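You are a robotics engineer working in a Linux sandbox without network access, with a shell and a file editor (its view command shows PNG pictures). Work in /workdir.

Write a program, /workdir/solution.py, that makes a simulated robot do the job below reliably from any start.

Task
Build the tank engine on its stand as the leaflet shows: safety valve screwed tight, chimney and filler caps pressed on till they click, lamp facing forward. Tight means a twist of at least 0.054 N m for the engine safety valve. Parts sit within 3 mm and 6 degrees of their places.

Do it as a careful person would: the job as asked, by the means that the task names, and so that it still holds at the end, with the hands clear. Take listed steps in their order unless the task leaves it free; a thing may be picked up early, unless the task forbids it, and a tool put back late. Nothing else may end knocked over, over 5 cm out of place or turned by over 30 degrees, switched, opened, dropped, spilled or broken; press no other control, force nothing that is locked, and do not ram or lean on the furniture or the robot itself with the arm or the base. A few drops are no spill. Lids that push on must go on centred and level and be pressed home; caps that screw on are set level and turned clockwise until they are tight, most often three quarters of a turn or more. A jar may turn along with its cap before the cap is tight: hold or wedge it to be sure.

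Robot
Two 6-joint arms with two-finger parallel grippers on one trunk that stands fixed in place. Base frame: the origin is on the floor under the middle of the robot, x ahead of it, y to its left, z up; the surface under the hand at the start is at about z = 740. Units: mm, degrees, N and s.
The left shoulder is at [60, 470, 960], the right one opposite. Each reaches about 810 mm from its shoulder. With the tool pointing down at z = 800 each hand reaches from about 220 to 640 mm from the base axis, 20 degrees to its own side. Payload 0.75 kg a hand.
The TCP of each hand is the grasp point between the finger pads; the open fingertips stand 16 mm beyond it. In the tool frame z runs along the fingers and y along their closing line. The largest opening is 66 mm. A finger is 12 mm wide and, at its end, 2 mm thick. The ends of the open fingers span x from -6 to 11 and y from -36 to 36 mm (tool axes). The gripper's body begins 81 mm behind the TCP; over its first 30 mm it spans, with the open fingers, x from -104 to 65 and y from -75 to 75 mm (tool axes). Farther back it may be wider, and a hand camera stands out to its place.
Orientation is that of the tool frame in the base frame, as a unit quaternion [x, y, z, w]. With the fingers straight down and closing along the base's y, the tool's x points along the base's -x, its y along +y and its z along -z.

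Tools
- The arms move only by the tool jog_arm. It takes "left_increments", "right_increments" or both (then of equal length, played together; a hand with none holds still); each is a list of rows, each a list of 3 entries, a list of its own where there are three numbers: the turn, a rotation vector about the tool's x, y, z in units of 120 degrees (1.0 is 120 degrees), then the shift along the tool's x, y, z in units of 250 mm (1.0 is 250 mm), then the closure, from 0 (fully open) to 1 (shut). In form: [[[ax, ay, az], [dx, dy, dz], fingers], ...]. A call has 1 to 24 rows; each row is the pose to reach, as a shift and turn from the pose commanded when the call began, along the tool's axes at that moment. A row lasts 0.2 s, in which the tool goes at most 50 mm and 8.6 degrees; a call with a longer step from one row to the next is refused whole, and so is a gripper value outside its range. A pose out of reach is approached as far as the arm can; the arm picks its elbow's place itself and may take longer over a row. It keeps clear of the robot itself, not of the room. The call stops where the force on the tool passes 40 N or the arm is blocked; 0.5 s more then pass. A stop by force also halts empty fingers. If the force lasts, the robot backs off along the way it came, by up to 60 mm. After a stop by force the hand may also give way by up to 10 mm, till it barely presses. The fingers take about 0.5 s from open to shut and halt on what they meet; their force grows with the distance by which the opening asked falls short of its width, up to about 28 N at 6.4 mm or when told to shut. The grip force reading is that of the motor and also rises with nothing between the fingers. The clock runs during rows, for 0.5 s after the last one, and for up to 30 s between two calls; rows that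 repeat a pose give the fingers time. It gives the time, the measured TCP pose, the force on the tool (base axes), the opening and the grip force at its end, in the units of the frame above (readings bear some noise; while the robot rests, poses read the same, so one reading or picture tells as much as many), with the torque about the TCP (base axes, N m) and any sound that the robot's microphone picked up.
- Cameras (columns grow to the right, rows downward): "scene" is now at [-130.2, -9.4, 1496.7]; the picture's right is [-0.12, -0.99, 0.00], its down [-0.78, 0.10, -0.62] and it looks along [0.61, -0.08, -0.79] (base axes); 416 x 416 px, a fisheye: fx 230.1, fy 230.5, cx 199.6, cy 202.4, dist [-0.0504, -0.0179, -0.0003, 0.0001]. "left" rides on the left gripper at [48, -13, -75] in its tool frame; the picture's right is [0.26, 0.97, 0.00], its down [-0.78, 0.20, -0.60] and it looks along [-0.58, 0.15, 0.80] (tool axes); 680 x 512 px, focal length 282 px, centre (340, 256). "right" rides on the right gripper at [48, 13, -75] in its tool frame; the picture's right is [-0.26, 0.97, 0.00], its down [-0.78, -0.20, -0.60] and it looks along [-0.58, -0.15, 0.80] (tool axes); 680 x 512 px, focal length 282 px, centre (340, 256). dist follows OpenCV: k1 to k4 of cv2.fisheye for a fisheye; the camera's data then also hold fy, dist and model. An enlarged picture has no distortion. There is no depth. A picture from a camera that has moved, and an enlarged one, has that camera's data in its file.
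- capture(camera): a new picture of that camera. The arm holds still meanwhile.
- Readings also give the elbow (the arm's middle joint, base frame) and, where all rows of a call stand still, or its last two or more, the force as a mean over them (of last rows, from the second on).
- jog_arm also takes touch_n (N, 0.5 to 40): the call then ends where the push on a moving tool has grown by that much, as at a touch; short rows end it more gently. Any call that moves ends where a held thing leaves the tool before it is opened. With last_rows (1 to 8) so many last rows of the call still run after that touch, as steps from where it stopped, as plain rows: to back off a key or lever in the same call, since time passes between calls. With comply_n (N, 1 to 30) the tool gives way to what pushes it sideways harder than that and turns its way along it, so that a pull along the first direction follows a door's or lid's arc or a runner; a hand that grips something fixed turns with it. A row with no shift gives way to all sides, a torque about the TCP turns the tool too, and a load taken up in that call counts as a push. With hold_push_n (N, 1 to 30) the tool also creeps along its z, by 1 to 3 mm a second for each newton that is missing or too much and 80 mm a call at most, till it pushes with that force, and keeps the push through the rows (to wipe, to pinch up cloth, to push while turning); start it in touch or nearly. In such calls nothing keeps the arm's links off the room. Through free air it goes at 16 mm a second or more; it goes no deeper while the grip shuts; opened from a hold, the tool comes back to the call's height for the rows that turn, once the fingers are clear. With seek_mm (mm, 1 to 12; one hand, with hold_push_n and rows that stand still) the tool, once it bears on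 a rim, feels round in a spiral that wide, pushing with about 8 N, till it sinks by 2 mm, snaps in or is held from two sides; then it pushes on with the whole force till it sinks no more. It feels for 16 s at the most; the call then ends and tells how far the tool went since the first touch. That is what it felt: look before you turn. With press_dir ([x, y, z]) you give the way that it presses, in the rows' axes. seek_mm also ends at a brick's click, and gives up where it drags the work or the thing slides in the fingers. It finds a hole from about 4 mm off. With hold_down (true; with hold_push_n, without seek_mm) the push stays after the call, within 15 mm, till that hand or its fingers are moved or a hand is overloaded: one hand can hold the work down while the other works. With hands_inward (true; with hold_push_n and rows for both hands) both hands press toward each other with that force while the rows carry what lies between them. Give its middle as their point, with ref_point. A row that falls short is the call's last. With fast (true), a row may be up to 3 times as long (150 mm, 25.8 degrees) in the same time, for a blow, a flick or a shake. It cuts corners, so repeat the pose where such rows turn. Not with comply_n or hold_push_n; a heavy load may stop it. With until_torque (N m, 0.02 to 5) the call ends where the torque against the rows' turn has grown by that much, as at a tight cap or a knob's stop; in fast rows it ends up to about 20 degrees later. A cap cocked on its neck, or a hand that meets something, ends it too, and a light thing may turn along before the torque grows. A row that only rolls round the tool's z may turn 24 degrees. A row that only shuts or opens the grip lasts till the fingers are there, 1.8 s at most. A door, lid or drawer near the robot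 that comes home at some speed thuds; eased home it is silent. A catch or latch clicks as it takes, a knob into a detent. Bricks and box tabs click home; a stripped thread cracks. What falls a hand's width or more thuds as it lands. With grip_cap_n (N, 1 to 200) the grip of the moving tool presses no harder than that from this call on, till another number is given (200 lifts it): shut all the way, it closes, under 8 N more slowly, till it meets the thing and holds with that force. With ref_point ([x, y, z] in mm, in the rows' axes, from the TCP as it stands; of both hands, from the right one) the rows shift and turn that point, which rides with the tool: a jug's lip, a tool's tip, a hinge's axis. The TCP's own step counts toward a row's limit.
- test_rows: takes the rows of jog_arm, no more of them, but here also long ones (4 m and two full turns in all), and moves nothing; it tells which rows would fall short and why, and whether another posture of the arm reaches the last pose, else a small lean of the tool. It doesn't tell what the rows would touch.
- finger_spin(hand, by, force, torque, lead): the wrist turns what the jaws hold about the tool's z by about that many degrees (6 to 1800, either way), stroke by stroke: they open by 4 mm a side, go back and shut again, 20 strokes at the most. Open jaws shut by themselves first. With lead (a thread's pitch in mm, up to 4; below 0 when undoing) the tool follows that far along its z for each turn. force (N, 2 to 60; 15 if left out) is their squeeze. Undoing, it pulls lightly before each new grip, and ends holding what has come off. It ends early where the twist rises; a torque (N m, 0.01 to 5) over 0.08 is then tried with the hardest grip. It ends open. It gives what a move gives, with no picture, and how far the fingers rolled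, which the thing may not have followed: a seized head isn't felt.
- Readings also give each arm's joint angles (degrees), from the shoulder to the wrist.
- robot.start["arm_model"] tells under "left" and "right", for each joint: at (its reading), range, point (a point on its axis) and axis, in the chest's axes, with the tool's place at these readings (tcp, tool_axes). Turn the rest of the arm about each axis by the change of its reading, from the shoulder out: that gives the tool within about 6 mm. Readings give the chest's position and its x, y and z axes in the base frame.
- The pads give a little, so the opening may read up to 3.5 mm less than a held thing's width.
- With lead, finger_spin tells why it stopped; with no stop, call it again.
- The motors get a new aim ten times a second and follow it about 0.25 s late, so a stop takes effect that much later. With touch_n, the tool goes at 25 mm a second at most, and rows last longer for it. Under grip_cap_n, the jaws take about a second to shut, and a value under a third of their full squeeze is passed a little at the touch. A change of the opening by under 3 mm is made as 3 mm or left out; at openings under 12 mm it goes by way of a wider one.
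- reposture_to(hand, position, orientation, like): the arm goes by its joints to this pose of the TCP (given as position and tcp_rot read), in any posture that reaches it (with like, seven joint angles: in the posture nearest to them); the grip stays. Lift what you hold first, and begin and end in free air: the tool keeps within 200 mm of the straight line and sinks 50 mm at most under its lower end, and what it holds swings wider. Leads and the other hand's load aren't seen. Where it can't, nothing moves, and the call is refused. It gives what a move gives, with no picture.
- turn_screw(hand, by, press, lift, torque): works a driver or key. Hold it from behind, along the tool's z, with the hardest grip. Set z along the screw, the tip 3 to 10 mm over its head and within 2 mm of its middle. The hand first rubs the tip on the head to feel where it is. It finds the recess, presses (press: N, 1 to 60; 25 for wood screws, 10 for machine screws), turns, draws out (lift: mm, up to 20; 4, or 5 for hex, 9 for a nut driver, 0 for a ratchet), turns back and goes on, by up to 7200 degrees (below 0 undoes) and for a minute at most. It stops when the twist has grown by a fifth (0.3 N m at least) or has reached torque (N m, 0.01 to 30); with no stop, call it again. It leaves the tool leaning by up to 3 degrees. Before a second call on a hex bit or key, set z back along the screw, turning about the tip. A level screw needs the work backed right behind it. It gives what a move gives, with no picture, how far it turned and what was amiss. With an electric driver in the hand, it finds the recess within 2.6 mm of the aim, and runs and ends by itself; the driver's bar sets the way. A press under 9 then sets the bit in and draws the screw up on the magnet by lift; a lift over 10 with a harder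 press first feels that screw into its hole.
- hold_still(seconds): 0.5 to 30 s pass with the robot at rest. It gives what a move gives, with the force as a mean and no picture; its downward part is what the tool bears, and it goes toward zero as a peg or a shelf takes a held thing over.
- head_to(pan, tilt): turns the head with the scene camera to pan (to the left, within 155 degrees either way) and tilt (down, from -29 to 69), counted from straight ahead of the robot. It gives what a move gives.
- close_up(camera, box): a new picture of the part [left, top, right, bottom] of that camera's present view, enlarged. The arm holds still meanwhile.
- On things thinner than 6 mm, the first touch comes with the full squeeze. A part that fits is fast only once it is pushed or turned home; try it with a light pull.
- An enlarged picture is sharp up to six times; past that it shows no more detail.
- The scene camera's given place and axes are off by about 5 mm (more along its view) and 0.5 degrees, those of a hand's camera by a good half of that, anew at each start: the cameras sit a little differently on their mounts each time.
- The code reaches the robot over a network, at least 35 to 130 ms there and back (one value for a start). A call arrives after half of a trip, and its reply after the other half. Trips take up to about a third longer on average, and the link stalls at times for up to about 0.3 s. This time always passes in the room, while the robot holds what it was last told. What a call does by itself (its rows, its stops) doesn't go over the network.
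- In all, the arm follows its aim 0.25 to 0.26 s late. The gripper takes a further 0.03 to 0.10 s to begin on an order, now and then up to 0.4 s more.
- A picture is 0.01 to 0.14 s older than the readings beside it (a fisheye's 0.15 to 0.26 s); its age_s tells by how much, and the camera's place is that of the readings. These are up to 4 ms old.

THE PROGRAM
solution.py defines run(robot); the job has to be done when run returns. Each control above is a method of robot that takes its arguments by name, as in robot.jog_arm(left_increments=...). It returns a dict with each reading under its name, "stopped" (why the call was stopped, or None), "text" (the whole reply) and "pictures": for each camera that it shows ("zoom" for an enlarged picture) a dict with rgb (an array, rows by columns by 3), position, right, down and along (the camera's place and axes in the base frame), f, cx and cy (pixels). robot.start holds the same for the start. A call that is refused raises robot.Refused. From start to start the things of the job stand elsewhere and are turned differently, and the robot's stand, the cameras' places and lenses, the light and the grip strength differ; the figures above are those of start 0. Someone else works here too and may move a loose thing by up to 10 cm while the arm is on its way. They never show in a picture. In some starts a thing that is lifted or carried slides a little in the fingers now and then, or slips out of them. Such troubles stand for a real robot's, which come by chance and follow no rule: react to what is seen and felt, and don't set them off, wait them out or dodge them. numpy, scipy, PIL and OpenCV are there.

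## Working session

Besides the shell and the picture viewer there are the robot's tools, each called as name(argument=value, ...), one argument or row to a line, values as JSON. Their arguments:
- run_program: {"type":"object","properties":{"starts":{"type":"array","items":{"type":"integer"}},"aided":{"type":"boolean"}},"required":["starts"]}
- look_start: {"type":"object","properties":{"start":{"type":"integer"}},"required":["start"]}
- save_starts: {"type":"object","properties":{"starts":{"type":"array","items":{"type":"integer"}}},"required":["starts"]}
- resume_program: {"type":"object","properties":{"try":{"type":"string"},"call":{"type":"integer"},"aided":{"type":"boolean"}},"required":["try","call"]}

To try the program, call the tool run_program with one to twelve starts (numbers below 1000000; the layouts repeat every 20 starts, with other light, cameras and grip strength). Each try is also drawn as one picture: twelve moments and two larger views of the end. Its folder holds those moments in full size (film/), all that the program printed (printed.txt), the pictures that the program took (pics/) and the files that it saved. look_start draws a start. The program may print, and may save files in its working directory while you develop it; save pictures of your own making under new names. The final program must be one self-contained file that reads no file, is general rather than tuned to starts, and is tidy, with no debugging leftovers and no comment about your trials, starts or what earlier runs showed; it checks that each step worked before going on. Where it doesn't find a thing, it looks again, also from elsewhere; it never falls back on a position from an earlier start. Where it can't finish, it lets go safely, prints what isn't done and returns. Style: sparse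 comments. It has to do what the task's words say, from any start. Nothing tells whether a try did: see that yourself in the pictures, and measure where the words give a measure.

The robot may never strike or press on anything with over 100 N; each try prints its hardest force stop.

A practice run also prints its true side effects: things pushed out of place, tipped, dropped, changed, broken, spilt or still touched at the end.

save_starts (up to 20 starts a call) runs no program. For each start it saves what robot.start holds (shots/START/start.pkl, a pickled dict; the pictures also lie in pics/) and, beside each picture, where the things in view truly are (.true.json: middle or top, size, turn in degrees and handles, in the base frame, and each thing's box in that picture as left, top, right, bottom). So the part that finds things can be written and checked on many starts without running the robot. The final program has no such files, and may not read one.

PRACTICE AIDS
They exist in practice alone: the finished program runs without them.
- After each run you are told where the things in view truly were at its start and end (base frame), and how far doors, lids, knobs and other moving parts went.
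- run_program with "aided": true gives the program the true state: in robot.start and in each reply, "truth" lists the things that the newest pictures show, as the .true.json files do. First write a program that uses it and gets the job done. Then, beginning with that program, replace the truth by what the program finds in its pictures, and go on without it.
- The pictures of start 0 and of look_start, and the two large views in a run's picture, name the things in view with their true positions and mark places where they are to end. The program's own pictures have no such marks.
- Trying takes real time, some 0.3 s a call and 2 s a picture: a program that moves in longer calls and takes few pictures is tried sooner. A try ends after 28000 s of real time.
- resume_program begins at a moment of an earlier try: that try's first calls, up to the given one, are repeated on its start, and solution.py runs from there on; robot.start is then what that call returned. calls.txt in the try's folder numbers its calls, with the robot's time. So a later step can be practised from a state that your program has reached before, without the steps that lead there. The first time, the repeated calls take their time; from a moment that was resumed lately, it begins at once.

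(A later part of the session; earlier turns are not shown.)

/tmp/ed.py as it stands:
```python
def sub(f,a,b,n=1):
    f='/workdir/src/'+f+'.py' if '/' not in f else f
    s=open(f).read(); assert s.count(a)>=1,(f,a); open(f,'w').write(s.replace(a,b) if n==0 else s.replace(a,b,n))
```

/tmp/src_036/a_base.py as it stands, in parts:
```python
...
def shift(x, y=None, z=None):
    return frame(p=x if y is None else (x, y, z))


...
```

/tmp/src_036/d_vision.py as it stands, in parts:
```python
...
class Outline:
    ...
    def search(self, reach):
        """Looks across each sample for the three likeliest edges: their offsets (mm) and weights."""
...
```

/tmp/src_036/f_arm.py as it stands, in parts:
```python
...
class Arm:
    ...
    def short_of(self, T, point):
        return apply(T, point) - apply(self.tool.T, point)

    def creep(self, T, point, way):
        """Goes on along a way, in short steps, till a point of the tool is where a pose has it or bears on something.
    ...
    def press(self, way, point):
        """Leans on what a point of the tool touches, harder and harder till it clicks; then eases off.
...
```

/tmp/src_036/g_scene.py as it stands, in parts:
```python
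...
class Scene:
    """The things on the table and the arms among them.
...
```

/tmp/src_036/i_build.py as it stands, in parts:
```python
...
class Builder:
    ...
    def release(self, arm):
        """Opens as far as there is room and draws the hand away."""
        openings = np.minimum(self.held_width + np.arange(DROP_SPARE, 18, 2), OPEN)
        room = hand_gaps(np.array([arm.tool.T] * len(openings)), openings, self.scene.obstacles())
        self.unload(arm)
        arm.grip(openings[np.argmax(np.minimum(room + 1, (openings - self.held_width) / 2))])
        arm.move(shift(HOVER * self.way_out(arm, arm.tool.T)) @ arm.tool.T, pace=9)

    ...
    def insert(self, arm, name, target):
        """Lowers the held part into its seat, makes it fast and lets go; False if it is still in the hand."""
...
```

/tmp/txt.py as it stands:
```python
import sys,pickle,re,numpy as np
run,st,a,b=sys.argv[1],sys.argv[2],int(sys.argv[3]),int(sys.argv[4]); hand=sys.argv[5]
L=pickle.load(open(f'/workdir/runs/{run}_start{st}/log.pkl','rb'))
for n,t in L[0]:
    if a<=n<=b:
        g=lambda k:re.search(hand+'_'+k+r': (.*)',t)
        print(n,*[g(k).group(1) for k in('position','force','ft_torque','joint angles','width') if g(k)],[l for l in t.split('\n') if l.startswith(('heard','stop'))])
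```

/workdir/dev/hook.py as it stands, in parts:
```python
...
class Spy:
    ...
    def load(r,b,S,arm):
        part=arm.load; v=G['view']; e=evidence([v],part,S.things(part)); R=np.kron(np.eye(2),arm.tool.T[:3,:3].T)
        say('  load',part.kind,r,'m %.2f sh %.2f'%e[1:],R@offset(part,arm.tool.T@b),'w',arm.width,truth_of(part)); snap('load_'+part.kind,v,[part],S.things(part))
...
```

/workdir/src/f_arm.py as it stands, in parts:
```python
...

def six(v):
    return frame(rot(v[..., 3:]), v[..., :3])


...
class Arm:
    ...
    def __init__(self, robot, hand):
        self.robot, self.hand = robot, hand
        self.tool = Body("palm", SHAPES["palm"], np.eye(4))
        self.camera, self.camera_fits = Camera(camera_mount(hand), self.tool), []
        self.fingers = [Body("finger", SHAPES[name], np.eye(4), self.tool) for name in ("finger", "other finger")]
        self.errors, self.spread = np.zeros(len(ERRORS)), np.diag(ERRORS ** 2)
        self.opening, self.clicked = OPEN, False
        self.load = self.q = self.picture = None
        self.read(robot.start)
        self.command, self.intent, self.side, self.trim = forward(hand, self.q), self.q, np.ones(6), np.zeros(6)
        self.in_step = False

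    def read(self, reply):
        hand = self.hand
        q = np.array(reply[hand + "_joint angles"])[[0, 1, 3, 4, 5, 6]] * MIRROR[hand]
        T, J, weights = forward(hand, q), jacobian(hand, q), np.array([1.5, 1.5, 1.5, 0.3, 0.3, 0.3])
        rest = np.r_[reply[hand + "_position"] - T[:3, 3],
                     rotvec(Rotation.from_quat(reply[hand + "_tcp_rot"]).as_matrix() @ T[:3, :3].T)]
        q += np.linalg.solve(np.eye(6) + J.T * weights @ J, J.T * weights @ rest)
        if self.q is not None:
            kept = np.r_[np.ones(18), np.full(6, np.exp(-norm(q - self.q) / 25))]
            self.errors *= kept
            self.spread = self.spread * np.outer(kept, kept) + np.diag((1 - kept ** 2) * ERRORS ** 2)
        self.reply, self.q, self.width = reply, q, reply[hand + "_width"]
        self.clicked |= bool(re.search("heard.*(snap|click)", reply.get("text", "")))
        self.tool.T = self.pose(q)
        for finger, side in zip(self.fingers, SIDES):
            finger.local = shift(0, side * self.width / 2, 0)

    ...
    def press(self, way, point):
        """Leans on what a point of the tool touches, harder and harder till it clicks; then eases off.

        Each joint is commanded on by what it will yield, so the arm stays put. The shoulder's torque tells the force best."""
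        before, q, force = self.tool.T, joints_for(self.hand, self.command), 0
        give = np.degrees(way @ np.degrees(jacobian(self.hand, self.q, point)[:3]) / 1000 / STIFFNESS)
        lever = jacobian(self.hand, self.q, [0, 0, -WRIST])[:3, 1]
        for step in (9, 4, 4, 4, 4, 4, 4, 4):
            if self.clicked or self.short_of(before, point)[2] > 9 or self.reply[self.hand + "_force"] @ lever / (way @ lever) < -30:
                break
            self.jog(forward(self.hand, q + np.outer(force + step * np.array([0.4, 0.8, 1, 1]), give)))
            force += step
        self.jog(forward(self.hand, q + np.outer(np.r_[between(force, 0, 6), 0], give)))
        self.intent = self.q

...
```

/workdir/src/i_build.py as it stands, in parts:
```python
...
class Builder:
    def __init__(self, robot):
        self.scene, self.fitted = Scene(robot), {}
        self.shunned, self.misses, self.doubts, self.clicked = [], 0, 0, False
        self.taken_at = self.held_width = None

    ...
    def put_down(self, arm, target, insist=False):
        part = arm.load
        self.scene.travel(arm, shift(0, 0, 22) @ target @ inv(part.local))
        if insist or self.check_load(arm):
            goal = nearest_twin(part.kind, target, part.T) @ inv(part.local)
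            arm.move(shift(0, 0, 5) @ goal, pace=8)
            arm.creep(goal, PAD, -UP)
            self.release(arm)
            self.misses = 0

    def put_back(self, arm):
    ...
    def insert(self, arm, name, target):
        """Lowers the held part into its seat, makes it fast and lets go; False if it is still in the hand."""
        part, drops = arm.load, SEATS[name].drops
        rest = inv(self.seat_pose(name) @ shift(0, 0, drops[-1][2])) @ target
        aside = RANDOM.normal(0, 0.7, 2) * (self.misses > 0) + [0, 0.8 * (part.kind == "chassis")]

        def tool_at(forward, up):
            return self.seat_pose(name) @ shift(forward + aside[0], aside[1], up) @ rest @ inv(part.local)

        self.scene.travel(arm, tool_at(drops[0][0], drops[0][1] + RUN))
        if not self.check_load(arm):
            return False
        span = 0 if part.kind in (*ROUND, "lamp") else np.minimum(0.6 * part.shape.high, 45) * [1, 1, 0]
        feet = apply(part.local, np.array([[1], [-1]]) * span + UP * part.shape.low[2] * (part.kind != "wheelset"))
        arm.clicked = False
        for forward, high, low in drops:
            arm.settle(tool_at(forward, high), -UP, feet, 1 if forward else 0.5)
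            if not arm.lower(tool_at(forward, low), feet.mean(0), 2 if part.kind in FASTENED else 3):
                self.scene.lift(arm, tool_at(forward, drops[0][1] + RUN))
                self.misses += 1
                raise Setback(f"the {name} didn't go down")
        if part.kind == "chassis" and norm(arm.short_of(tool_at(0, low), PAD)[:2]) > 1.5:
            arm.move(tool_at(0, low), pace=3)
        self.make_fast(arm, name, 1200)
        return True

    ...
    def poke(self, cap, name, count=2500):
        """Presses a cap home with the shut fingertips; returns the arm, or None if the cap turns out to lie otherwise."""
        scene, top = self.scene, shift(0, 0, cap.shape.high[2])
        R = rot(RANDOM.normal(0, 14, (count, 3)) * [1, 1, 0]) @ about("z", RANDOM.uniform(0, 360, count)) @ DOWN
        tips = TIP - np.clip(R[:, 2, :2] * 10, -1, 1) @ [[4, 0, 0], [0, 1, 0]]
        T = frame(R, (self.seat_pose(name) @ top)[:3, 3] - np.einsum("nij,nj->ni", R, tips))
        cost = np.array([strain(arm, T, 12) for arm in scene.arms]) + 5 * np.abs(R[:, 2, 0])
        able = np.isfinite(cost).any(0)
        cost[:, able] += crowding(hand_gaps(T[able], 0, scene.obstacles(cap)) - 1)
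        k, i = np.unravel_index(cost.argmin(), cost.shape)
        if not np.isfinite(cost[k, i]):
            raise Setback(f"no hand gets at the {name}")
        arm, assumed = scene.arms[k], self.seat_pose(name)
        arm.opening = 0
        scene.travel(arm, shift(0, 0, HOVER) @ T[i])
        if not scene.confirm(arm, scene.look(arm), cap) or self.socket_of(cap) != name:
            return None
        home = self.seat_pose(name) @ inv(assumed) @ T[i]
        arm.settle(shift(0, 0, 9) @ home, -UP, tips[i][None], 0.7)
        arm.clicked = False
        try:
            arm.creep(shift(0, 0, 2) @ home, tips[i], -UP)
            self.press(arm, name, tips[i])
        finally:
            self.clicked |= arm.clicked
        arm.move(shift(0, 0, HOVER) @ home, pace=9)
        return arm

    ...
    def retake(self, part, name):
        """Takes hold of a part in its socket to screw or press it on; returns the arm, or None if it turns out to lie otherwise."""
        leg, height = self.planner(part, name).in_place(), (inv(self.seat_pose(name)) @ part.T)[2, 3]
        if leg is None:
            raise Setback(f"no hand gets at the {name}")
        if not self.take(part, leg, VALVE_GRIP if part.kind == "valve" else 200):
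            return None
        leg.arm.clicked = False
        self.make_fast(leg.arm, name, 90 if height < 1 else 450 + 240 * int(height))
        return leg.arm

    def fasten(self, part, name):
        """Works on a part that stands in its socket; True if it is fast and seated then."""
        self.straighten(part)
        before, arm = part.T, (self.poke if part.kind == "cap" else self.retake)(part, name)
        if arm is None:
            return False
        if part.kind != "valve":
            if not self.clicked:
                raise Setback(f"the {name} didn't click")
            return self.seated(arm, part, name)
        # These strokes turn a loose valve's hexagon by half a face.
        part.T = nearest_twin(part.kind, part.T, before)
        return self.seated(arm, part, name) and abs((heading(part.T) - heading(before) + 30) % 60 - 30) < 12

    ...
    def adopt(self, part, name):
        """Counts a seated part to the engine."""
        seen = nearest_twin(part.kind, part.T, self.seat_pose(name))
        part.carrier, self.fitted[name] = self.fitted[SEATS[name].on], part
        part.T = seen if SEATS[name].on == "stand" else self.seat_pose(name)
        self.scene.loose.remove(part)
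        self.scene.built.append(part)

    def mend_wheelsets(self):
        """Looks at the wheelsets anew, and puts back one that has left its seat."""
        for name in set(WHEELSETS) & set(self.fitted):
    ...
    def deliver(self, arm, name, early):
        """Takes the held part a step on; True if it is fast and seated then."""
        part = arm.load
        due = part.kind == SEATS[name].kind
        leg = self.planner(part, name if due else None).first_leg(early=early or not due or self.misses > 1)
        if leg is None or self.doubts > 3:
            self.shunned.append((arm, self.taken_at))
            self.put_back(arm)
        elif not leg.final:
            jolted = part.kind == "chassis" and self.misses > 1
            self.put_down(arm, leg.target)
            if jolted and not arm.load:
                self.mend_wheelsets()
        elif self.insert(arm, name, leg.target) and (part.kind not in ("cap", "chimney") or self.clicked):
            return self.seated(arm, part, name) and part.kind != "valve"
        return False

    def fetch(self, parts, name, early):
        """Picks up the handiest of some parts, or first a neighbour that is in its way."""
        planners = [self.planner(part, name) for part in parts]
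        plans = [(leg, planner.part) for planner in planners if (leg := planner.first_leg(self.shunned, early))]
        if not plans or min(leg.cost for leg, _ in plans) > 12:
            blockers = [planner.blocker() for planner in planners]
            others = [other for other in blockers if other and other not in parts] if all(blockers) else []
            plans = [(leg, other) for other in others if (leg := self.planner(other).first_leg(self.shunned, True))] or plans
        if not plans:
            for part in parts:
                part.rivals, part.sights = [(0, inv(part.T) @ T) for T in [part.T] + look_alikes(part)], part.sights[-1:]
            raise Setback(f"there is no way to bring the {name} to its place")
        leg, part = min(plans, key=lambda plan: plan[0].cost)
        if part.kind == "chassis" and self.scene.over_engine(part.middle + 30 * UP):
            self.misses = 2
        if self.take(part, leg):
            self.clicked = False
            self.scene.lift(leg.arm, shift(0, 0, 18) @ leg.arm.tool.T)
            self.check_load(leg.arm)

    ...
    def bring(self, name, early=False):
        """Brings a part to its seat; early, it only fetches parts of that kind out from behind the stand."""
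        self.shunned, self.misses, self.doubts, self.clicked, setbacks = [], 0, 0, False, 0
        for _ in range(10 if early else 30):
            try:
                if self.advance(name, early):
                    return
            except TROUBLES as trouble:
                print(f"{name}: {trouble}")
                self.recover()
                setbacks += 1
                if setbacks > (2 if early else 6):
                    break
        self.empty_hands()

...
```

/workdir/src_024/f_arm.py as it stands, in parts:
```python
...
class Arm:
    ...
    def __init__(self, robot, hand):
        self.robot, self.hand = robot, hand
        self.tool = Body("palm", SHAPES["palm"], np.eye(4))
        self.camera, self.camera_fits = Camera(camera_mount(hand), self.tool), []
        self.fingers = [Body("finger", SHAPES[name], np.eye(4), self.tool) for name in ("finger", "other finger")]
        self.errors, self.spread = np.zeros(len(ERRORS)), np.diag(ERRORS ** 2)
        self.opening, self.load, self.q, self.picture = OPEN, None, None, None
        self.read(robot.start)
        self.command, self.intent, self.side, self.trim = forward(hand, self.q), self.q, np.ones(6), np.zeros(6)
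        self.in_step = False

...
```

```bash
cd /workdir; ls runs/036_start76/pics | sed -n '1,6p'; python3 - <<'E'
import pickle
L=pickle.load(open('/workdir/runs/036_start76/log.pkl','rb'))
for n,t in L[0]:
    if n in(932,): print(t)
E
ls runs/036_start76/pics | grep -E "^(91[5-9]|92[89]|94[89])" ; python3 /tmp/txt.py 036 76 911 924 right | cut -c1-200; echo; python3 /tmp/txt.py 036 77 893 903 left | cut -c1-200; awk '$1>=880 && $1<=906' runs/036_start77/trace.txt | grep -v follow | cut -c1-170; python3 /tmp/txt.py 036 73 948 959 left | cut -c1-200
```

```text
000_left.json
000_left.png
000_right.json
000_right.png
000_scene.json
000_scene.png
time_s: 1630.5
left_position: [571.7, -26.3, 896.9]
left_tcp_rot: [0.217, 0.897, -0.332, 0.197]
left_force: [13.8, -10.8, -1.5]
left_ft_torque: [0.13, 0.14, -0.08]
left_width: 0.0
left_grip_force: 17.3
left_joint angles: [37.5, 61.8, 0.0, 30.4, 31.4, 52.6, -1.2]
left_elbow: [292.0, 292.1, 1049.1]
right_position: [336.4, -540.6, 1029.1]
right_tcp_rot: [0.0, 1.0, 0.002, -0.003]
right_force: [3.4, -0.1, 0.6]
right_ft_torque: [0.02, 0.02, -0.01]
right_width: 0.0
right_grip_force: 18.3
right_joint angles: [-14.4, -13.3, 0.0, 110.3, 0.1, 83.4, -14.5]
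right_elbow: [48.9, -466.9, 1266.1]
left joints allow a turn about the tool's z of: [170.0, -170.0]
chest position: [-0.0, -0.1, 960.1]
chest axes: [[1.0, 0.0, 0.0], [0.0, 1.0, 0.0], [0.0, 0.0, 1.0]]
head pan, tilt: [-0.1, 50.0]
heard: snap
948_right.json
948_right.png
949_zoom.json
949_zoom.png
911 [563.3, -36.5, 877.0] [13.6, 13.5, -0.5] [-0.13, 0.16, -0.05] [42.9, 59.3, 0.0, 31.0, -7.9, 67.5, 31.2] 14.1 []
912 [563.7, -36.7, 872.0] [15.5, 14.5, -0.3] [-0.1, 0.18, -0.03] [42.9, 59.3, 0.0, 32.0, -8.0, 66.5, 31.3] 14.1 []
913 [563.5, -37.3, 869.6] [14.5, 14.4, -0.5] [-0.11, 0.25, -0.04] [42.9, 59.3, 0.0, 32.5, -8.0, 66.1, 31.3] 14.1 []
914 [564.3, -37.7, 870.1] [9.2, 9.4, -2.3] [-0.06, 0.12, -0.02] [42.9, 59.2, 0.0, 32.7, -8.3, 65.9, 31.8] 18.1 []
915 [563.3, -39.2, 911.0] [-8.9, -11.2, -2.0] [0.12, -0.14, -0.01] [42.8, 59.3, 0.0, 24.5, -7.7, 74.0, 30.2] 18.1 []
916 [559.8, -43.0, 935.2] [6.4, 4.7, 2.6] [-0.15, 0.13, 0.11] [37.1, 55.9, 0.0, 27.1, 11.7, 74.3, 6.5] 0.0 []
919 [561.3, -35.8, 895.7] [1.6, 0.4, 3.6] [-0.12, 0.2, 0.03] [37.4, 60.9, 0.0, 24.6, 12.1, 73.4, 5.6] 0.0 []
920 [564.4, -37.7, 880.6] [13.5, 10.6, -1.5] [-0.14, 0.14, 0.02] [37.1, 61.8, 0.0, 25.6, 12.2, 71.8, 5.3] 0.0 []
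921 [563.3, -36.4, 887.8] [2.2, 2.2, 0.0] [0.15, -0.15, -0.02] [37.4, 61.1, 0.0, 25.5, 11.9, 72.1, 5.7] 0.0 []
922 [566.8, -37.7, 890.4] [6.9, 5.0, 0.5] [-0.18, 0.17, 0.05] [37.0, 61.2, 0.0, 25.1, 12.3, 71.9, 5.6] 0.0 []
923 [563.1, -36.0, 896.1] [-12.2, -9.3, -1.1] [0.19, -0.12, -0.05] [37.4, 61.3, 0.0, 23.7, 11.8, 73.6, 5.9] 0.0 []
924 [591.5, -141.6, 938.6] [15.3, 8.3, 1.1] [0.11, -0.07, -0.04] [28.7, 48.6, 0.0, 39.0, 9.7, 75.0, 2.6] 0.0 []

893 [337.7, 541.2, 1031.4] [-0.1, -0.3, -0.2] [0.02, 0.0, -0.02] [-14.3, -13.7, 0.0, 110.3, -0.1, 82.9, -14.2] 57.4 ['stops so far: 1, the hardest at 40 N']
894 [337.7, 541.2, 1031.4] [0.0, -0.6, -0.5] [-0.01, -0.03, 0.02] [-14.3, -13.7, 0.0, 110.3, -0.1, 82.9, -14.2] 57.4 ['stops so far: 1, the hardest at 40 N']
895 [337.7, 541.2, 1031.4] [1.3, 0.7, 0.7] [-0.01, 0.01, 0.0] [-14.3, -13.7, 0.0, 110.3, -0.1, 82.9, -14.2] 57.4 ['stops so far: 1, the hardest at 40 N']
896 [337.7, 541.2, 1031.4] [-0.5, 0.4, 0.1] [0.04, -0.02, -0.03] [-14.3, -13.7, 0.0, 110.3, -0.1, 82.9, -14.2] 57.4 ['stops so far: 1, the hardest at 40 N']
897 [337.7, 541.2, 1031.4] [0.2, 0.0, 0.1] [-0.01, -0.02, -0.03] [-14.3, -13.7, 0.0, 110.3, -0.1, 82.9, -14.2] 57.4 ['stops so far: 1, the hardest at 40 N']
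898 [337.7, 541.2, 1031.4] [0.0, 0.5, -0.1] [0.02, -0.02, 0.01] [-14.3, -13.7, 0.0, 110.3, -0.1, 82.9, -14.2] 57.4 ['stops so far: 1, the hardest at 40 N']
899 [337.7, 541.2, 1031.4] [-0.5, 0.8, 0.0] [-0.04, 0.01, 0.0] [-14.3, -13.7, 0.0, 110.3, -0.1, 82.9, -14.2] 57.4 ['stops so far: 1, the hardest at 40 N']
900 [337.7, 541.2, 1031.4] [-0.3, -0.2, 0.3] [-0.01, 0.0, -0.01] [-14.3, -13.7, 0.0, 110.3, -0.1, 82.9, -14.2] 57.4 ['heard: snap', 'stops so far: 1, the hardest at 40 N']
901 [337.7, 541.2, 1031.4] [-0.4, -0.2, -0.5] [0.0, -0.01, 0.02] [-14.3, -13.7, 0.0, 110.3, -0.1, 82.9, -14.2] 57.4 ['stops so far: 1, the hardest at 40 N']
902 [337.7, 541.2, 1031.4] [-0.1, 0.5, 0.5] [-0.02, -0.01, 0.01] [-14.3, -13.7, 0.0, 110.3, -0.1, 82.9, -14.2] 57.4 ['stops so far: 1, the hardest at 40 N']
903 [337.7, 541.2, 1031.4] [0.1, 0.2, 0.2] [-0.02, 0.01, -0.01] [-14.3, -13.7, 0.0, 110.3, -0.1, 82.9, -14.2] 57.4 ['stops so far: 1, the hardest at 40 N']
883 1503s    settle [[0.6, -0.1, -0.6], [0.6, -0.1, -0.6]] calls 6
885 1505s     creep [-0.2, -1.0, -1.8] [0.2, -0.1, -0.1] F 22
886 1506s     grip 17.90 w 17.80 f 0.00 [0.2, -0.8, 0.2]
889 1512s    look right [-0.1, -0.2, 0.9, 0.0, 0.0, 0.0]
890 1512s   exam cap True m 0.73 sh 0.84 [-0.3, -0.3, -2.2, 0.5, -0.1, -0.4] up 1.00 riv [] truth-me [-7.6, 2.2, 0.4] t0 y149.0
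896 1521s    settle [[-0.3, -0.4, -1.0]] calls 6
900 1525s    ! jog_arm ['heard: snap']
901 1526s     creep [-0.2, -0.7, 1.0] [0.1, -0.2, -0.3] F 17
902 1528s    press True [-0.1, -0.1, 0.3] calls 1
905 1532s SEATED right filler cap m 0.73 [-0.4, 0.5, 2.0] [-0.1, -0.6, -0.0] hd 15 views 1 truth-me [-7.8, 2.2, 0.6] t0 y149.0 cpu 230 wall 2657
905 1532s FITTED right filler cap
905 1532s  plan cap right cost 4.56 final tilts 30 60 w 15.00 9.0s
948 [517.3, 115.8, 871.6] [2.0, -2.3, 2.8] [0.17, 0.09, -0.02] [38.5, 50.5, 0.0, 45.9, -2.1, 80.4, 38.9] 13.9 ['stops so far: 1, the hardest at 49 N']
949 [517.0, 115.2, 867.1] [3.0, -2.7, 3.5] [0.16, 0.1, 0.0] [38.6, 50.7, 0.0, 46.6, -2.1, 79.6, 39.0] 13.9 ['stops so far: 1, the hardest at 49 N']
950 [516.5, 115.5, 862.1] [2.9, -2.7, 2.8] [0.11, 0.15, -0.02] [38.5, 50.8, 0.0, 47.3, -2.1, 78.9, 39.0] 13.9 ['stops so far: 1, the hardest at 49 N']
951 [516.0, 115.8, 859.4] [9.8, -6.6, 14.2] [0.16, 0.05, -0.01] [38.5, 50.6, 0.0, 48.1, -1.9, 78.1, 39.1] 13.9 ['stops so far: 1, the hardest at 49 N']
952 [515.2, 116.0, 857.1] [9.3, -5.5, 14.3] [0.13, 0.05, -0.03] [38.5, 50.6, 0.0, 48.5, -1.8, 77.7, 39.1] 13.9 ['stops so far: 1, the hardest at 49 N']
953 [515.2, 116.2, 856.3] [13.7, -8.9, 21.2] [0.15, 0.11, 0.02] [38.5, 50.6, 0.0, 48.8, -1.8, 77.6, 39.1] 13.9 ['stops so far: 1, the hardest at 49 N']
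954 [515.0, 116.3, 856.4] [1.5, 0.7, 21.1] [-0.2, -0.18, 0.0] [38.5, 50.6, 0.0, 48.7, -1.8, 77.7, 39.2] 13.9 ['stops so far: 1, the hardest at 49 N']
955 [515.0, 116.5, 856.2] [17.2, -10.7, 31.6] [0.25, 0.16, 0.01] [38.5, 50.6, 0.0, 48.9, -1.8, 77.6, 39.3] 13.9 ['stops so far: 1, the hardest at 49 N']
956 [515.2, 116.3, 856.4] [10.8, -8.8, 5.7] [0.12, 0.17, 0.02] [38.5, 50.6, 0.0, 48.8, -1.8, 77.5, 39.2] 13.9 ['stops so far: 2, the hardest at 49 N', 'stopped in row 4 (left hand): the force on the t
957 [515.5, 116.1, 856.1] [8.7, -5.9, 1.8] [0.03, 0.17, 0.0] [38.5, 50.5, 0.0, 49.0, -1.9, 77.3, 39.2] 29.9 ['heard: snap', 'stops so far: 2, the hardest at 49 N']
958 [516.2, 114.8, 912.0] [-0.8, 1.3, -5.1] [-0.06, -0.17, -0.03] [38.4, 47.6, 0.0, 43.9, -1.5, 83.8, 38.9] 29.9 ['stops so far: 2, the hardest at 49 N']
959 [516.9, 114.1, 969.8] [-6.5, 6.4, -5.5] [-0.09, -0.12, 0.02] [38.4, 48.0, 0.0, 32.1, -1.5, 93.9, 38.7] 29.9 ['stops so far: 2, the hardest at 49 N']
```

```bash
cd /workdir; python3 - <<'E'
import sys; sys.path.insert(0,'/tmp')
from ed import sub
sub('f_arm','''def six(v):''','''class Listener:
    """Passes calls on to the robot, and notes whether a part has last clicked home or popped off."""

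    def __init__(self, robot):
        self.robot, self.start, self.Refused, self.clicked = robot, robot.start, robot.Refused, False

    def __getattr__(self, control):
        def call(**arguments):
            reply = getattr(self.robot, control)(**arguments)
            for sound in re.findall("snap|click|pop", " ".join(re.findall("heard.*", reply.get("text", "")))):
                self.clicked = sound != "pop"
            return reply
        return call


def six(v):''')
sub('f_arm','''        self.opening, self.clicked = OPEN, False
        self.load = self.q = self.picture = None''','''        self.opening, self.load, self.q, self.picture = OPEN, None, None, None''')
sub('f_arm','''        self.clicked |= bool(re.search("heard.*(snap|click)", reply.get("text", "")))
''','')
sub('f_arm','''            if self.clicked or self.short_of(before, point)[2] > 9 or self.reply[self.hand + "_force"] @ lever / (way @ lever) < -30:
''','''            push = -(self.reply[self.hand + "_force"] @ lever) / (way @ lever)
            if self.robot.clicked or self.short_of(before, point)[2] > 9 or push > 28:
''')
sub('i_build','''        self.scene, self.fitted = Scene(robot), {}
        self.shunned, self.misses, self.doubts, self.clicked = [], 0, 0, False
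''','''        self.robot = Listener(robot)
        self.scene, self.fitted = Scene(self.robot), {}
        self.shunned, self.misses, self.doubts = [], 0, 0
''')
sub('i_build','''        arm.clicked = False
        for forward, high, low in drops:''','''        for forward, high, low in drops:''')
sub('i_build','''            self.release(arm)
            self.clicked |= arm.clicked
''','''            self.release(arm)
''')
sub('i_build','''        arm.clicked = False
        try:
            arm.creep(shift(0, 0, 2) @ home, tips[i], -UP)
            self.press(arm, name, tips[i])
        finally:
            self.clicked |= arm.clicked
''','''        arm.creep(shift(0, 0, 2) @ home, tips[i], -UP)
        self.press(arm, name, tips[i])
''')
sub('i_build','''        leg.arm.clicked = False
''','')
sub('i_build','''            if not self.clicked:
''','''            if not self.robot.clicked:
''')
sub('i_build','''not in ("cap", "chimney") or self.clicked):''','''not in ("cap", "chimney") or self.robot.clicked):''')
sub('i_build','''            self.clicked = False
            self.scene.lift''','''            self.robot.clicked = False
            self.scene.lift''')
sub('i_build','''        self.scene.built.append(part)

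    def mend''','''        self.scene.built.append(part)
        self.robot.clicked = False

    def mend''')
sub('i_build','''        self.shunned, self.misses, self.doubts, self.clicked, setbacks = [], 0, 0, False, 0''','''        self.shunned, self.misses, self.doubts, setbacks = [], 0, 0, 0''')
E
grep -n "clicked" src/*.py; awk '$1>=755 && $1<=860' runs/036_start60/trace.txt | grep -v follow | cut -c1-170; grep -E "bunker" runs/036_start60/trace.txt | awk '$1<755' | cut -c1-200
```

```text
src/f_arm.py:22:    """Passes calls on to the robot, and notes whether a part has last clicked home or popped off."""
src/f_arm.py:25:        self.robot, self.start, self.Refused, self.clicked = robot, robot.start, robot.Refused, False
src/f_arm.py:31:                self.clicked = sound != "pop"
src/f_arm.py:277:            if self.robot.clicked or self.short_of(before, point)[2] > 9 or push > 28:
src/i_build.py:271:            if not self.robot.clicked:
src/i_build.py:310:        self.robot.clicked = False
src/i_build.py:342:        elif self.insert(arm, name, leg.target) and (part.kind not in ("cap", "chimney") or self.robot.clicked):
src/i_build.py:362:            self.robot.clicked = False
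758 1403s SEATED steam dome m 0.76 [-0.0, 0.0, 0.1] [-0.2, -0.6, -0.5] hd -83 views 2 truth-me [6.3, 4.5, -2.2] t0 y153.0 cpu 190 wall 2394
758 1403s FITTED steam dome
758 1403s  plan bunker right cost 6.61 final tilts 45 45 w 60.00 0.1s
761 1408s   exam bunker True m 0.83 sh 0.88 [-0.3, -0.2, -0.2, -0.1, 0.3, -0.5] up 0.00 riv [] truth-me [6.6, 3.1, -2.5] t90 y82.0
765 1414s    settle [[0.2, -0.4, -0.0]] calls 4
766 1415s     creep [0.4, -0.7, 0.6] [-0.0, -0.1, 0.0] F 7
767 1417s     grip 0.00 w 59.20 f 33.20 [0.9, -0.2, -0.3]
770 1419s   load bunker True m 0.81 sh 1.00 [-0.2, -0.2, -0.6, 0.0, -0.2, -0.0] w 59.20 truth-me [5.9, 3.0, -2.5] t90 y-145.0
770 1419s  plan bunker right cost 1.32 final tilts 45 45 w 59.20 0.0s
773 1424s   load bunker True m 0.87 sh 1.00 [0.1, 0.2, -0.1, 0.0, -0.1, -0.0] w 59.20 truth-me [6.5, 4.4, -4.0] t179 y-89.0
779 1433s    settle [[-0.5, -0.2, -1.4], [-0.5, -0.1, -1.3]] calls 6
782 1436s     creep [1.5, 0.7, 6.3] [0.7, -0.3, -0.4] F 13
790 1454s    STIR False [4.9, -1.3, 6.1] calls 8
791 1456s >>> bunker: the bunker didn't go down
791 1456s  plan bunker right cost 1.33 final tilts 45 45 w 59.00 0.0s
794 1457s   load bunker True m 0.89 sh 1.00 [-0.1, -0.1, -0.2, 0.0, 1.5, -0.0] w 59.00 truth-me [5.8, 4.8, -3.6] t178 y-90.0
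800 1467s    settle [[0.2, 0.0, -0.3], [0.1, -0.2, -0.2]] calls 6
803 1470s     creep [1.1, 2.2, 6.4] [0.9, -0.1, -0.6] F 16
811 1488s    STIR False [-1.8, -4.1, 5.8] calls 8
812 1490s >>> bunker: the bunker didn't go down
812 1490s  plan bunker right cost 5.37 stage [380. -32. 751.] tilts 44 44 w 59.00 3.5s
815 1497s   load bunker True m 0.85 sh 1.00 [0.1, -0.0, 0.0, 0.0, 0.0, -0.0] w 59.00 truth-me [5.7, 4.1, -3.8] t179 y-90.0
817 1500s     creep [0.7, 1.0, 0.2] [-0.0, -0.3, 0.1] F 6
818 1502s     grip 66.00 w 66.00 f 0.00 [0.8, 0.9, 0.7]
819 1504s  plan bunker right cost 0.39 final tilts 10 10 w 18.50 0.1s
823 1513s   exam bunker True m 0.85 sh 1.00 [-0.0, -0.2, 4.5, 1.0, 0.4, -0.2] up 1.00 riv [] truth-me [6.1, 4.3, -8.4] t180 y-90.0
823 1513s  plan bunker right cost 0.40 final tilts 10 10 w 18.50 0.1s
826 1515s   exam bunker True m 0.85 sh 1.00 [-0.3, 1.4, -1.0, 4.8, 0.8, 0.0] up 0.99 riv [] truth-me [6.4, 2.9, -7.4] t180 y-90.0
828 1518s    settle [[-0.3, -0.9, 0.4]] calls 2
830 1520s     creep [1.0, 0.9, 0.2] [0.1, -0.1, -0.4] F 7
831 1521s     grip 0.00 w 18.50 f 33.10 [0.5, -0.0, 0.1]
834 1523s   load bunker True m 0.66 sh 1.00 [0.5, -0.4, 1.8, 0.6, 2.0, 0.3] w 18.50 truth-me [5.2, 4.2, -5.9] t178 y-90.0
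834 1523s  plan bunker right cost 0.20 final tilts 11 8 w 18.50 0.0s
836 1528s    look right [-0.5, -0.6, 0.1, 0.0, -0.1, -0.0]
837 1528s   load bunker True m 0.75 sh 1.00 [-0.5, -0.1, 0.0, 0.5, -1.0, 0.0] w 18.50 truth-me [6.3, 3.7, -5.7] t176 y-89.0
845 1540s    settle [[-0.7, -0.5, -0.6], [-0.7, -0.6, -0.6]] calls 8
848 1543s     creep [4.7, 0.4, 7.1] [0.3, -1.5, -0.1] F 18
856 1561s    STIR False [1.6, -4.5, 7.3] calls 8
857 1563s >>> bunker: the bunker didn't go down
857 1563s  plan bunker right cost 0.20 final tilts 9 9 w 18.40 0.0s
859 1564s    look right [-0.6, -0.6, -0.0, 0.0, -0.1, 0.0]
860 1564s   load bunker True m 0.75 sh 1.00 [0.3, 1.0, -2.1, -1.8, -1.2, -0.6] w 18.40 truth-me [6.7, 5.4, -7.4] t177 y-89.0
16 9s found ['chassis', 'cab', 'boiler', 'tank', 'tank', 'roof', 'smokebox', 'bunker', 'gas tank', 'wheelset', 'wheelset', 'chimney', 'steam dome', 'toolbox', 'sand dome', 'valve', 'lamp', 'cap', 'cap
75 102s   exam bunker True m 0.87 sh 0.89 [0.3, 3.3, 0.5, 177.8, -25.8, 1.0] up 0.00 riv [] truth-me [6.3, 2.9, -2.7] t90 y82.0
```

```bash
cd /workdir; grep -E "lamp" runs/036_start64/trace.txt | awk '$1<720' | cut -c1-220 | head -70; echo; grep -E "roof" runs/036_start64/trace.txt | cut -c1-200 | head -40
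```

```text
16 9s found ['chassis', 'cab', 'boiler', 'tank', 'tank', 'roof', 'smokebox', 'bunker', 'gas tank', 'wheelset', 'chimney', 'steam dome', 'toolbox', 'sand dome', 'lamp', 'cap', 'cap'] missing ['wheelset', 'valve']
49 68s   exam lamp False m 0.39 sh 1.00 [0.0, 0.0, 0.0, 0.0, 0.0, 0.0] up 1.00 riv [0, 0, 0, 0] truth-me [-97.9, -515.9, -5.6] t90 y180.0
49 68s found ['lamp'] missing ['valve']
51 68s   exam lamp False m 0.00 sh 0.00 [0.0, 0.0, 0.0, 0.0, 0.0, 0.0] up -0.41 riv [0, 0, 0, 0] truth-me [-101.1, -435.4, -1.4] t90 y180.0
55 80s found ['valve', 'lamp'] missing []
57 80s   exam lamp False m 0.50 sh 1.00 [0.0, 0.0, 0.0, 0.0, 0.0, 0.0] up 0.22 riv [0, 0, 0, 0, 0] truth-me [-107.5, -517.5, -1.3] t90 y180.0
61 90s found ['lamp'] missing []
63 90s   exam lamp True m 0.50 sh 0.96 [7.2, -1.6, -2.7, -7.3, -3.6, -8.3] up 0.06 riv [5, 5, 9] truth-me [-121.2, -400.0, 1.1] t90 y180.0
67 100s   exam lamp False m 0.00 sh 0.00 [0.0, 0.0, 0.0, 0.0, 0.0, 0.0] up 0.06 riv [5, 5, 9] truth-me [-121.2, -400.0, 1.1] t90 y180.0
67 100s found ['lamp'] missing []
68 100s   exam lamp False m 0.47 sh 0.96 [0.0, 0.0, 0.0, 0.0, 0.0, 0.0] up -0.51 riv [0, 0, 0, 0, 0] truth-me [-102.8, -269.4, -0.7] t90 y180.0
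73 112s found [] missing ['lamp']
76 116s found [] missing ['roof', 'lamp']
79 122s found ['lamp'] missing ['roof']
80 122s   exam lamp True m 0.59 sh 0.83 [0.9, 1.9, -0.5, -1.0, 6.6, 16.5] up 0.65 riv [4] truth-me [-153.4, -198.8, -5.2] t90 y180.0
84 128s   exam lamp True m 0.57 sh 0.40 [54.5, -44.1, -3.0, -68.5, -96.6, 94.3] up -0.35 riv [1, 4, 4] truth-me [-207.9, -154.7, -2.2] t90 y180.0
88 135s   exam lamp False m 0.00 sh 0.00 [0.0, 0.0, 0.0, 0.0, 0.0, 0.0] up -0.35 riv [1, 4, 4] truth-me [-207.9, -154.7, -2.2] t90 y180.0
88 135s found ['lamp'] missing ['roof']
89 135s   exam lamp False m 0.29 sh 0.60 [0.0, 0.0, 0.0, 0.0, 0.0, 0.0] up -0.11 riv [0, 0, 0, 0, 0] truth-me [-149.7, -212.2, -0.9] t90 y180.0
91 146s found [] missing ['roof', 'lamp']
93 150s found [] missing ['roof', 'lamp']
106 158s found ['roof'] missing ['lamp']
109 163s found [] missing ['roof', 'lamp']
111 169s found ['lamp'] missing ['roof']
113 169s   exam lamp True m 0.61 sh 1.00 [0.7, 1.8, -1.2, 155.0, 42.5, -55.9] up 0.06 riv [2, 4, 7] truth-me [-109.6, -402.1, -0.1] t90 y180.0
117 177s   exam lamp False m 0.00 sh 0.00 [0.0, 0.0, 0.0, 0.0, 0.0, 0.0] up 0.06 riv [2, 4, 7] truth-me [-109.6, -402.1, -0.1] t90 y180.0
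117 177s found ['lamp'] missing ['roof']
118 177s   exam lamp False m 0.40 sh 1.00 [0.0, 0.0, 0.0, 0.0, 0.0, 0.0] up -0.02 riv [0, 0, 0, 0, 0] truth-me [-103.0, -538.1, -0.4] t90 y180.0
121 194s found [] missing ['roof', 'lamp']
123 198s found [] missing ['roof', 'lamp']
125 203s found [] missing ['roof', 'lamp']
128 210s found ['lamp'] missing ['roof']
129 210s   exam lamp True m 0.59 sh 0.42 [-0.7, 5.3, -0.7, 144.4, 13.1, 83.8] up -0.25 riv [3, 4, 7] 
134 223s   exam lamp False m 0.14 sh 0.44 [0.0, 0.0, 0.0, 0.0, 0.0, 0.0] up -0.25 riv [3, 4, 7] truth-me [203.9, -730.9, -17.9] t90 y180.0
134 223s found ['lamp'] missing ['roof']
135 223s   exam lamp False m 0.26 sh 0.56 [0.0, 0.0, 0.0, 0.0, 0.0, 0.0] up 0.99 riv [0, 0, 0, 0] truth-me [174.8, -672.4, -15.0] t90 y180.0
138 238s found [] missing ['roof', 'lamp']
140 242s found [] missing ['roof', 'lamp']
142 246s found ['lamp'] missing ['roof']
143 246s   exam lamp True m 0.58 sh 0.79 [-1.7, -3.0, -2.5, -6.5, -13.1, 3.8] up -0.02 riv [2, 4, 5] truth-me [318.5, 185.1, 2.1] t90 y180.0
146 254s   exam lamp False m 0.33 sh 1.00 [0.0, 0.0, 0.0, 0.0, 0.0, 0.0] up -0.02 riv [2, 4, 5] truth-me [318.5, 185.1, 2.1] t90 y180.0
146 254s found [] missing ['roof', 'lamp']
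474 853s found [] missing ['roof', 'lamp']
476 857s found [] missing ['roof', 'lamp']
489 865s found ['roof', 'lamp'] missing []
493 874s   exam lamp False m 0.25 sh 1.00 [0.0, 0.0, 0.0, 0.0, 0.0, 0.0] up -0.28 riv [0, 0, 0, 0, 0] 
493 874s found [] missing ['lamp']
496 884s found [] missing ['roof', 'lamp']
498 889s found [] missing ['roof', 'lamp']
500 894s found [] missing ['roof', 'lamp']
502 899s found [] missing ['roof', 'lamp']
504 902s found ['lamp'] missing ['roof']
505 902s   exam lamp False m 0.43 sh 0.83 [0.0, 0.0, 0.0, 0.0, 0.0, 0.0] up -0.43 riv [0, 0, 0, 0, 0] truth-me [-113.8, -195.7, -1.2] t90 y180.0
508 916s found [] missing ['roof', 'lamp']
511 924s found ['lamp'] missing ['roof']
513 924s   exam lamp False m 0.42 sh 1.00 [0.0, 0.0, 0.0, 0.0, 0.0, 0.0] up 1.00 riv [0, 0, 0, 0] truth-me [-112.1, -404.8, -5.0] t90 y180.0
516 937s found ['lamp'] missing ['roof']
517 937s   exam lamp False m 0.40 sh 0.83 [0.0, 0.0, 0.0, 0.0, 0.0, 0.0] up -0.50 riv [0, 0, 0, 0, 0] 
519 945s found ['lamp'] missing ['roof']
521 945s   exam lamp True m 0.61 sh 1.00 [6.0, -102.1, -4.2, 82.1, -65.9, -32.4] up 0.23 riv [6, 8] 
526 959s   exam lamp True m 0.56 sh 0.99 [-9.8, -65.7, 0.9, -138.4, 12.6, 98.7] up 0.24 riv [6] 
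530 966s   exam lamp False m 0.00 sh 0.00 [0.0, 0.0, 0.0, 0.0, 0.0, 0.0] up 0.24 riv [6] 
530 966s found [] missing ['roof', 'lamp']
533 980s found [] missing ['roof', 'lamp']
535 984s found ['lamp'] missing ['roof']
536 984s   exam lamp False m 0.25 sh 0.83 [0.0, 0.0, 0.0, 0.0, 0.0, 0.0] up -0.17 riv [0, 0, 0, 0, 0] 
536 984s >>> lamp: the lamp isn't in sight
538 990s found [] missing ['roof', 'lamp']
540 995s found ['lamp'] missing ['roof']
542 995s   exam lamp False m 0.31 sh 1.00 [0.0, 0.0, 0.0, 0.0, 0.0, 0.0] up 0.38 riv [0, 0, 0, 0, 0] 

16 9s found ['chassis', 'cab', 'boiler', 'tank', 'tank', 'roof', 'smokebox', 'bunker', 'gas tank', 'wheelset', 'chimney', 'steam dome', 'toolbox', 'sand dome', 'lamp', 'cap', 'cap'] missing ['wheelset
76 116s   exam roof False m 0.22 sh 1.00 [0.0, 0.0, 0.0, 0.0, 0.0, 0.0] up 1.00 riv [0, 0] truth-me [0.1, 0.3, -0.2] t0 y146.0
76 116s found [] missing ['roof', 'lamp']
79 122s found ['lamp'] missing ['roof']
84 128s found [] missing ['roof']
88 135s found ['lamp'] missing ['roof']
91 146s found [] missing ['roof', 'lamp']
93 150s found [] missing ['roof', 'lamp']
106 158s found ['roof'] missing ['lamp']
109 163s   exam roof False m 0.17 sh 1.00 [0.0, 0.0, 0.0, 0.0, 0.0, 0.0] up 1.00 riv [0] truth-me [0.1, 0.3, -0.1] t0 y146.0
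109 163s found [] missing ['roof', 'lamp']
111 169s found ['lamp'] missing ['roof']
117 177s found ['lamp'] missing ['roof']
121 194s found [] missing ['roof', 'lamp']
123 198s found [] missing ['roof', 'lamp']
125 203s found [] missing ['roof', 'lamp']
128 210s found ['lamp'] missing ['roof']
134 223s found ['lamp'] missing ['roof']
138 238s found [] missing ['roof', 'lamp']
140 242s found [] missing ['roof', 'lamp']
142 246s found ['lamp'] missing ['roof']
146 254s found [] missing ['roof', 'lamp']
474 853s found [] missing ['roof', 'lamp']
476 857s found [] missing ['roof', 'lamp']
489 865s found ['roof', 'lamp'] missing []
496 884s   exam roof False m 0.18 sh 1.00 [0.0, 0.0, 0.0, 0.0, 0.0, 0.0] up 1.00 riv [0, 0, 0] truth-me [0.2, 0.4, -0.2] t0 y146.0
496 884s found [] missing ['roof', 'lamp']
498 889s found [] missing ['roof', 'lamp']
500 894s found [] missing ['roof', 'lamp']
502 899s found [] missing ['roof', 'lamp']
504 902s found ['lamp'] missing ['roof']
508 916s found [] missing ['roof', 'lamp']
511 924s found ['lamp'] missing ['roof']
516 937s found ['lamp'] missing ['roof']
519 945s found ['lamp'] missing ['roof']
526 959s found [] missing ['roof']
530 966s found [] missing ['roof', 'lamp']
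533 980s found [] missing ['roof', 'lamp']
535 984s found ['lamp'] missing ['roof']
538 990s found [] missing ['roof', 'lamp']
```

```bash
cd /workdir; cat dev/show.py; ls runs/036_start64/o | awk -F_ '$1<120' | tr '\n' ' '; grep -n "bunker\|roof\|lamp" src/c_models.py; python3 - <<'E'
import cv2,numpy as np,glob
def L(p): 
    im=cv2.imread(p); return cv2.resize(im,(int(im.shape[1]*400/im.shape[0]),400))
a=[glob.glob('/workdir/runs/036_start64/o/%s'%p)[0] for p in('0076_exam_roof*','0109_exam_roof*','0049_exam_lamp*')]
b=[glob.glob('/workdir/runs/036_start60/o/%s'%p)[0] for p in('0075_exam_bunker*','0761_exam_bunker*','0773_load*','0823_exam*')]
rows=[np.hstack([L(p) for p in r]) for r in (a,b)]; w=max(r.shape[1] for r in rows)
cv2.imwrite('/workdir/v/a.png',np.vstack([np.pad(r,((0,0),(0,w-r.shape[1]),(0,0))) for r in rows]))
E
```

```text
import sys,glob,cv2,numpy as np
run=glob.glob('/workdir/runs/%03d_start%s'%(int(sys.argv[1]),sys.argv[2]))[0]; ims=[]
for a in sys.argv[3:]:
    for f in sorted(glob.glob(run+'/o/%s*.jpg'%(a.zfill(4) if a.isdigit() else '*'+a))):
        im=cv2.imread(f); s=min(680/im.shape[1],512/im.shape[0]) if im.shape[1]<1500 else 1; im=cv2.resize(im,None,fx=s,fy=s,interpolation=cv2.INTER_AREA); cv2.putText(im,f.split('/')[-1][:-4],(4,16),0,.55,(0,255,255),2); ims.append(im)
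h=max(i.shape[0] for i in ims); w=max(i.shape[1] for i in ims); ims=[np.pad(i,((0,h-i.shape[0]),(0,w-i.shape[1]),(0,0))) for i in ims]; c=1 if w>1500 else min(len(ims),2 if len(ims)==4 else 3)
while len(ims)%c: ims.append(ims[0]*0)
cv2.imwrite('/workdir/v/a.png',np.vstack([np.hstack(ims[i:i+c]) for i in range(0,len(ims),c)]))
0016_parts.jpg 0018_look.jpg 0020_look.jpg 0022_look.jpg 0025_look.jpg 0027_look.jpg 0029_look.jpg 0032_look.jpg 0033_exam_chassis.jpg 0034_exam_boiler.jpg 0035_exam_tank.jpg 0035_parts.jpg 0036_exam_wheelset.jpg 0038_look.jpg 0039_exam_tank.jpg 0040_exam_wheelset.jpg 0042_look.jpg 0043_exam_smokebox.jpg 0046_look.jpg 0047_exam_chimney.jpg 0049_exam_lamp.jpg 0049_parts.jpg 0051_exam_lamp.jpg 0053_look.jpg 0054_exam_cap.jpg 0055_exam_cap.jpg 0055_parts.jpg 0056_exam_valve.jpg 0057_exam_lamp.jpg 0059_look.jpg 0060_exam_bunker.jpg 0061_exam_toolbox.jpg 0061_parts.jpg 0063_exam_lamp.jpg 0065_look.jpg 0067_exam_lamp.jpg 0067_parts.jpg 0068_exam_lamp.jpg 0070_look.jpg 0071_exam_gastank.jpg 0072_exam_steamdome.jpg 0073_exam_sanddome.jpg 0075_look.jpg 0076_exam_roof.jpg 0078_look.jpg 0079_exam_cab.jpg 0079_parts.jpg 0080_exam_lamp.jpg 0082_look.jpg 0084_exam_lamp.jpg 0086_look.jpg 0088_exam_lamp.jpg 0088_parts.jpg 0089_exam_lamp.jpg 0091_look.jpg 0093_look.jpg 0106_parts.jpg 0108_look.jpg 0109_exam_roof.jpg 0111_look.jpg 0111_parts.jpg 0113_exam_lamp.jpg 0115_look.jpg 0117_exam_lamp.jpg 0117_parts.jpg 0118_exam_lamp.jpg 76:def lamp():
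122:def bunker():
145:def roof():
186:MODELS = {"wheelset": wheelset, "chassis": chassis, "toolbox": toolbox, "tank": tank, "lamp": lamp,
188:          "bunker": bunker, "gas tank": gas_tank, "cab": cab, "roof": roof, "cap": cap, "chimney": chimney,
196:KIT = {"chassis": 1, "cab": 1, "boiler": 1, "tank": 2, "roof": 1, "smokebox": 1, "bunker": 1, "gas tank": 1, "wheelset": 2,
197:       "chimney": 1, "steam dome": 1, "toolbox": 1, "sand dome": 1, "valve": 1, "lamp": 1, "cap": 2}
198:WEIGHTS = {"chassis": 0.64, "boiler": 0.45, "smokebox": 0.3, "wheelset": 0.14, "cab": 0.15, "tank": 0.1, "bunker": 0.1, "gas tank": 0.08}
200:TWO_WAY = ("toolbox", "bunker", "cab", "roof")
```

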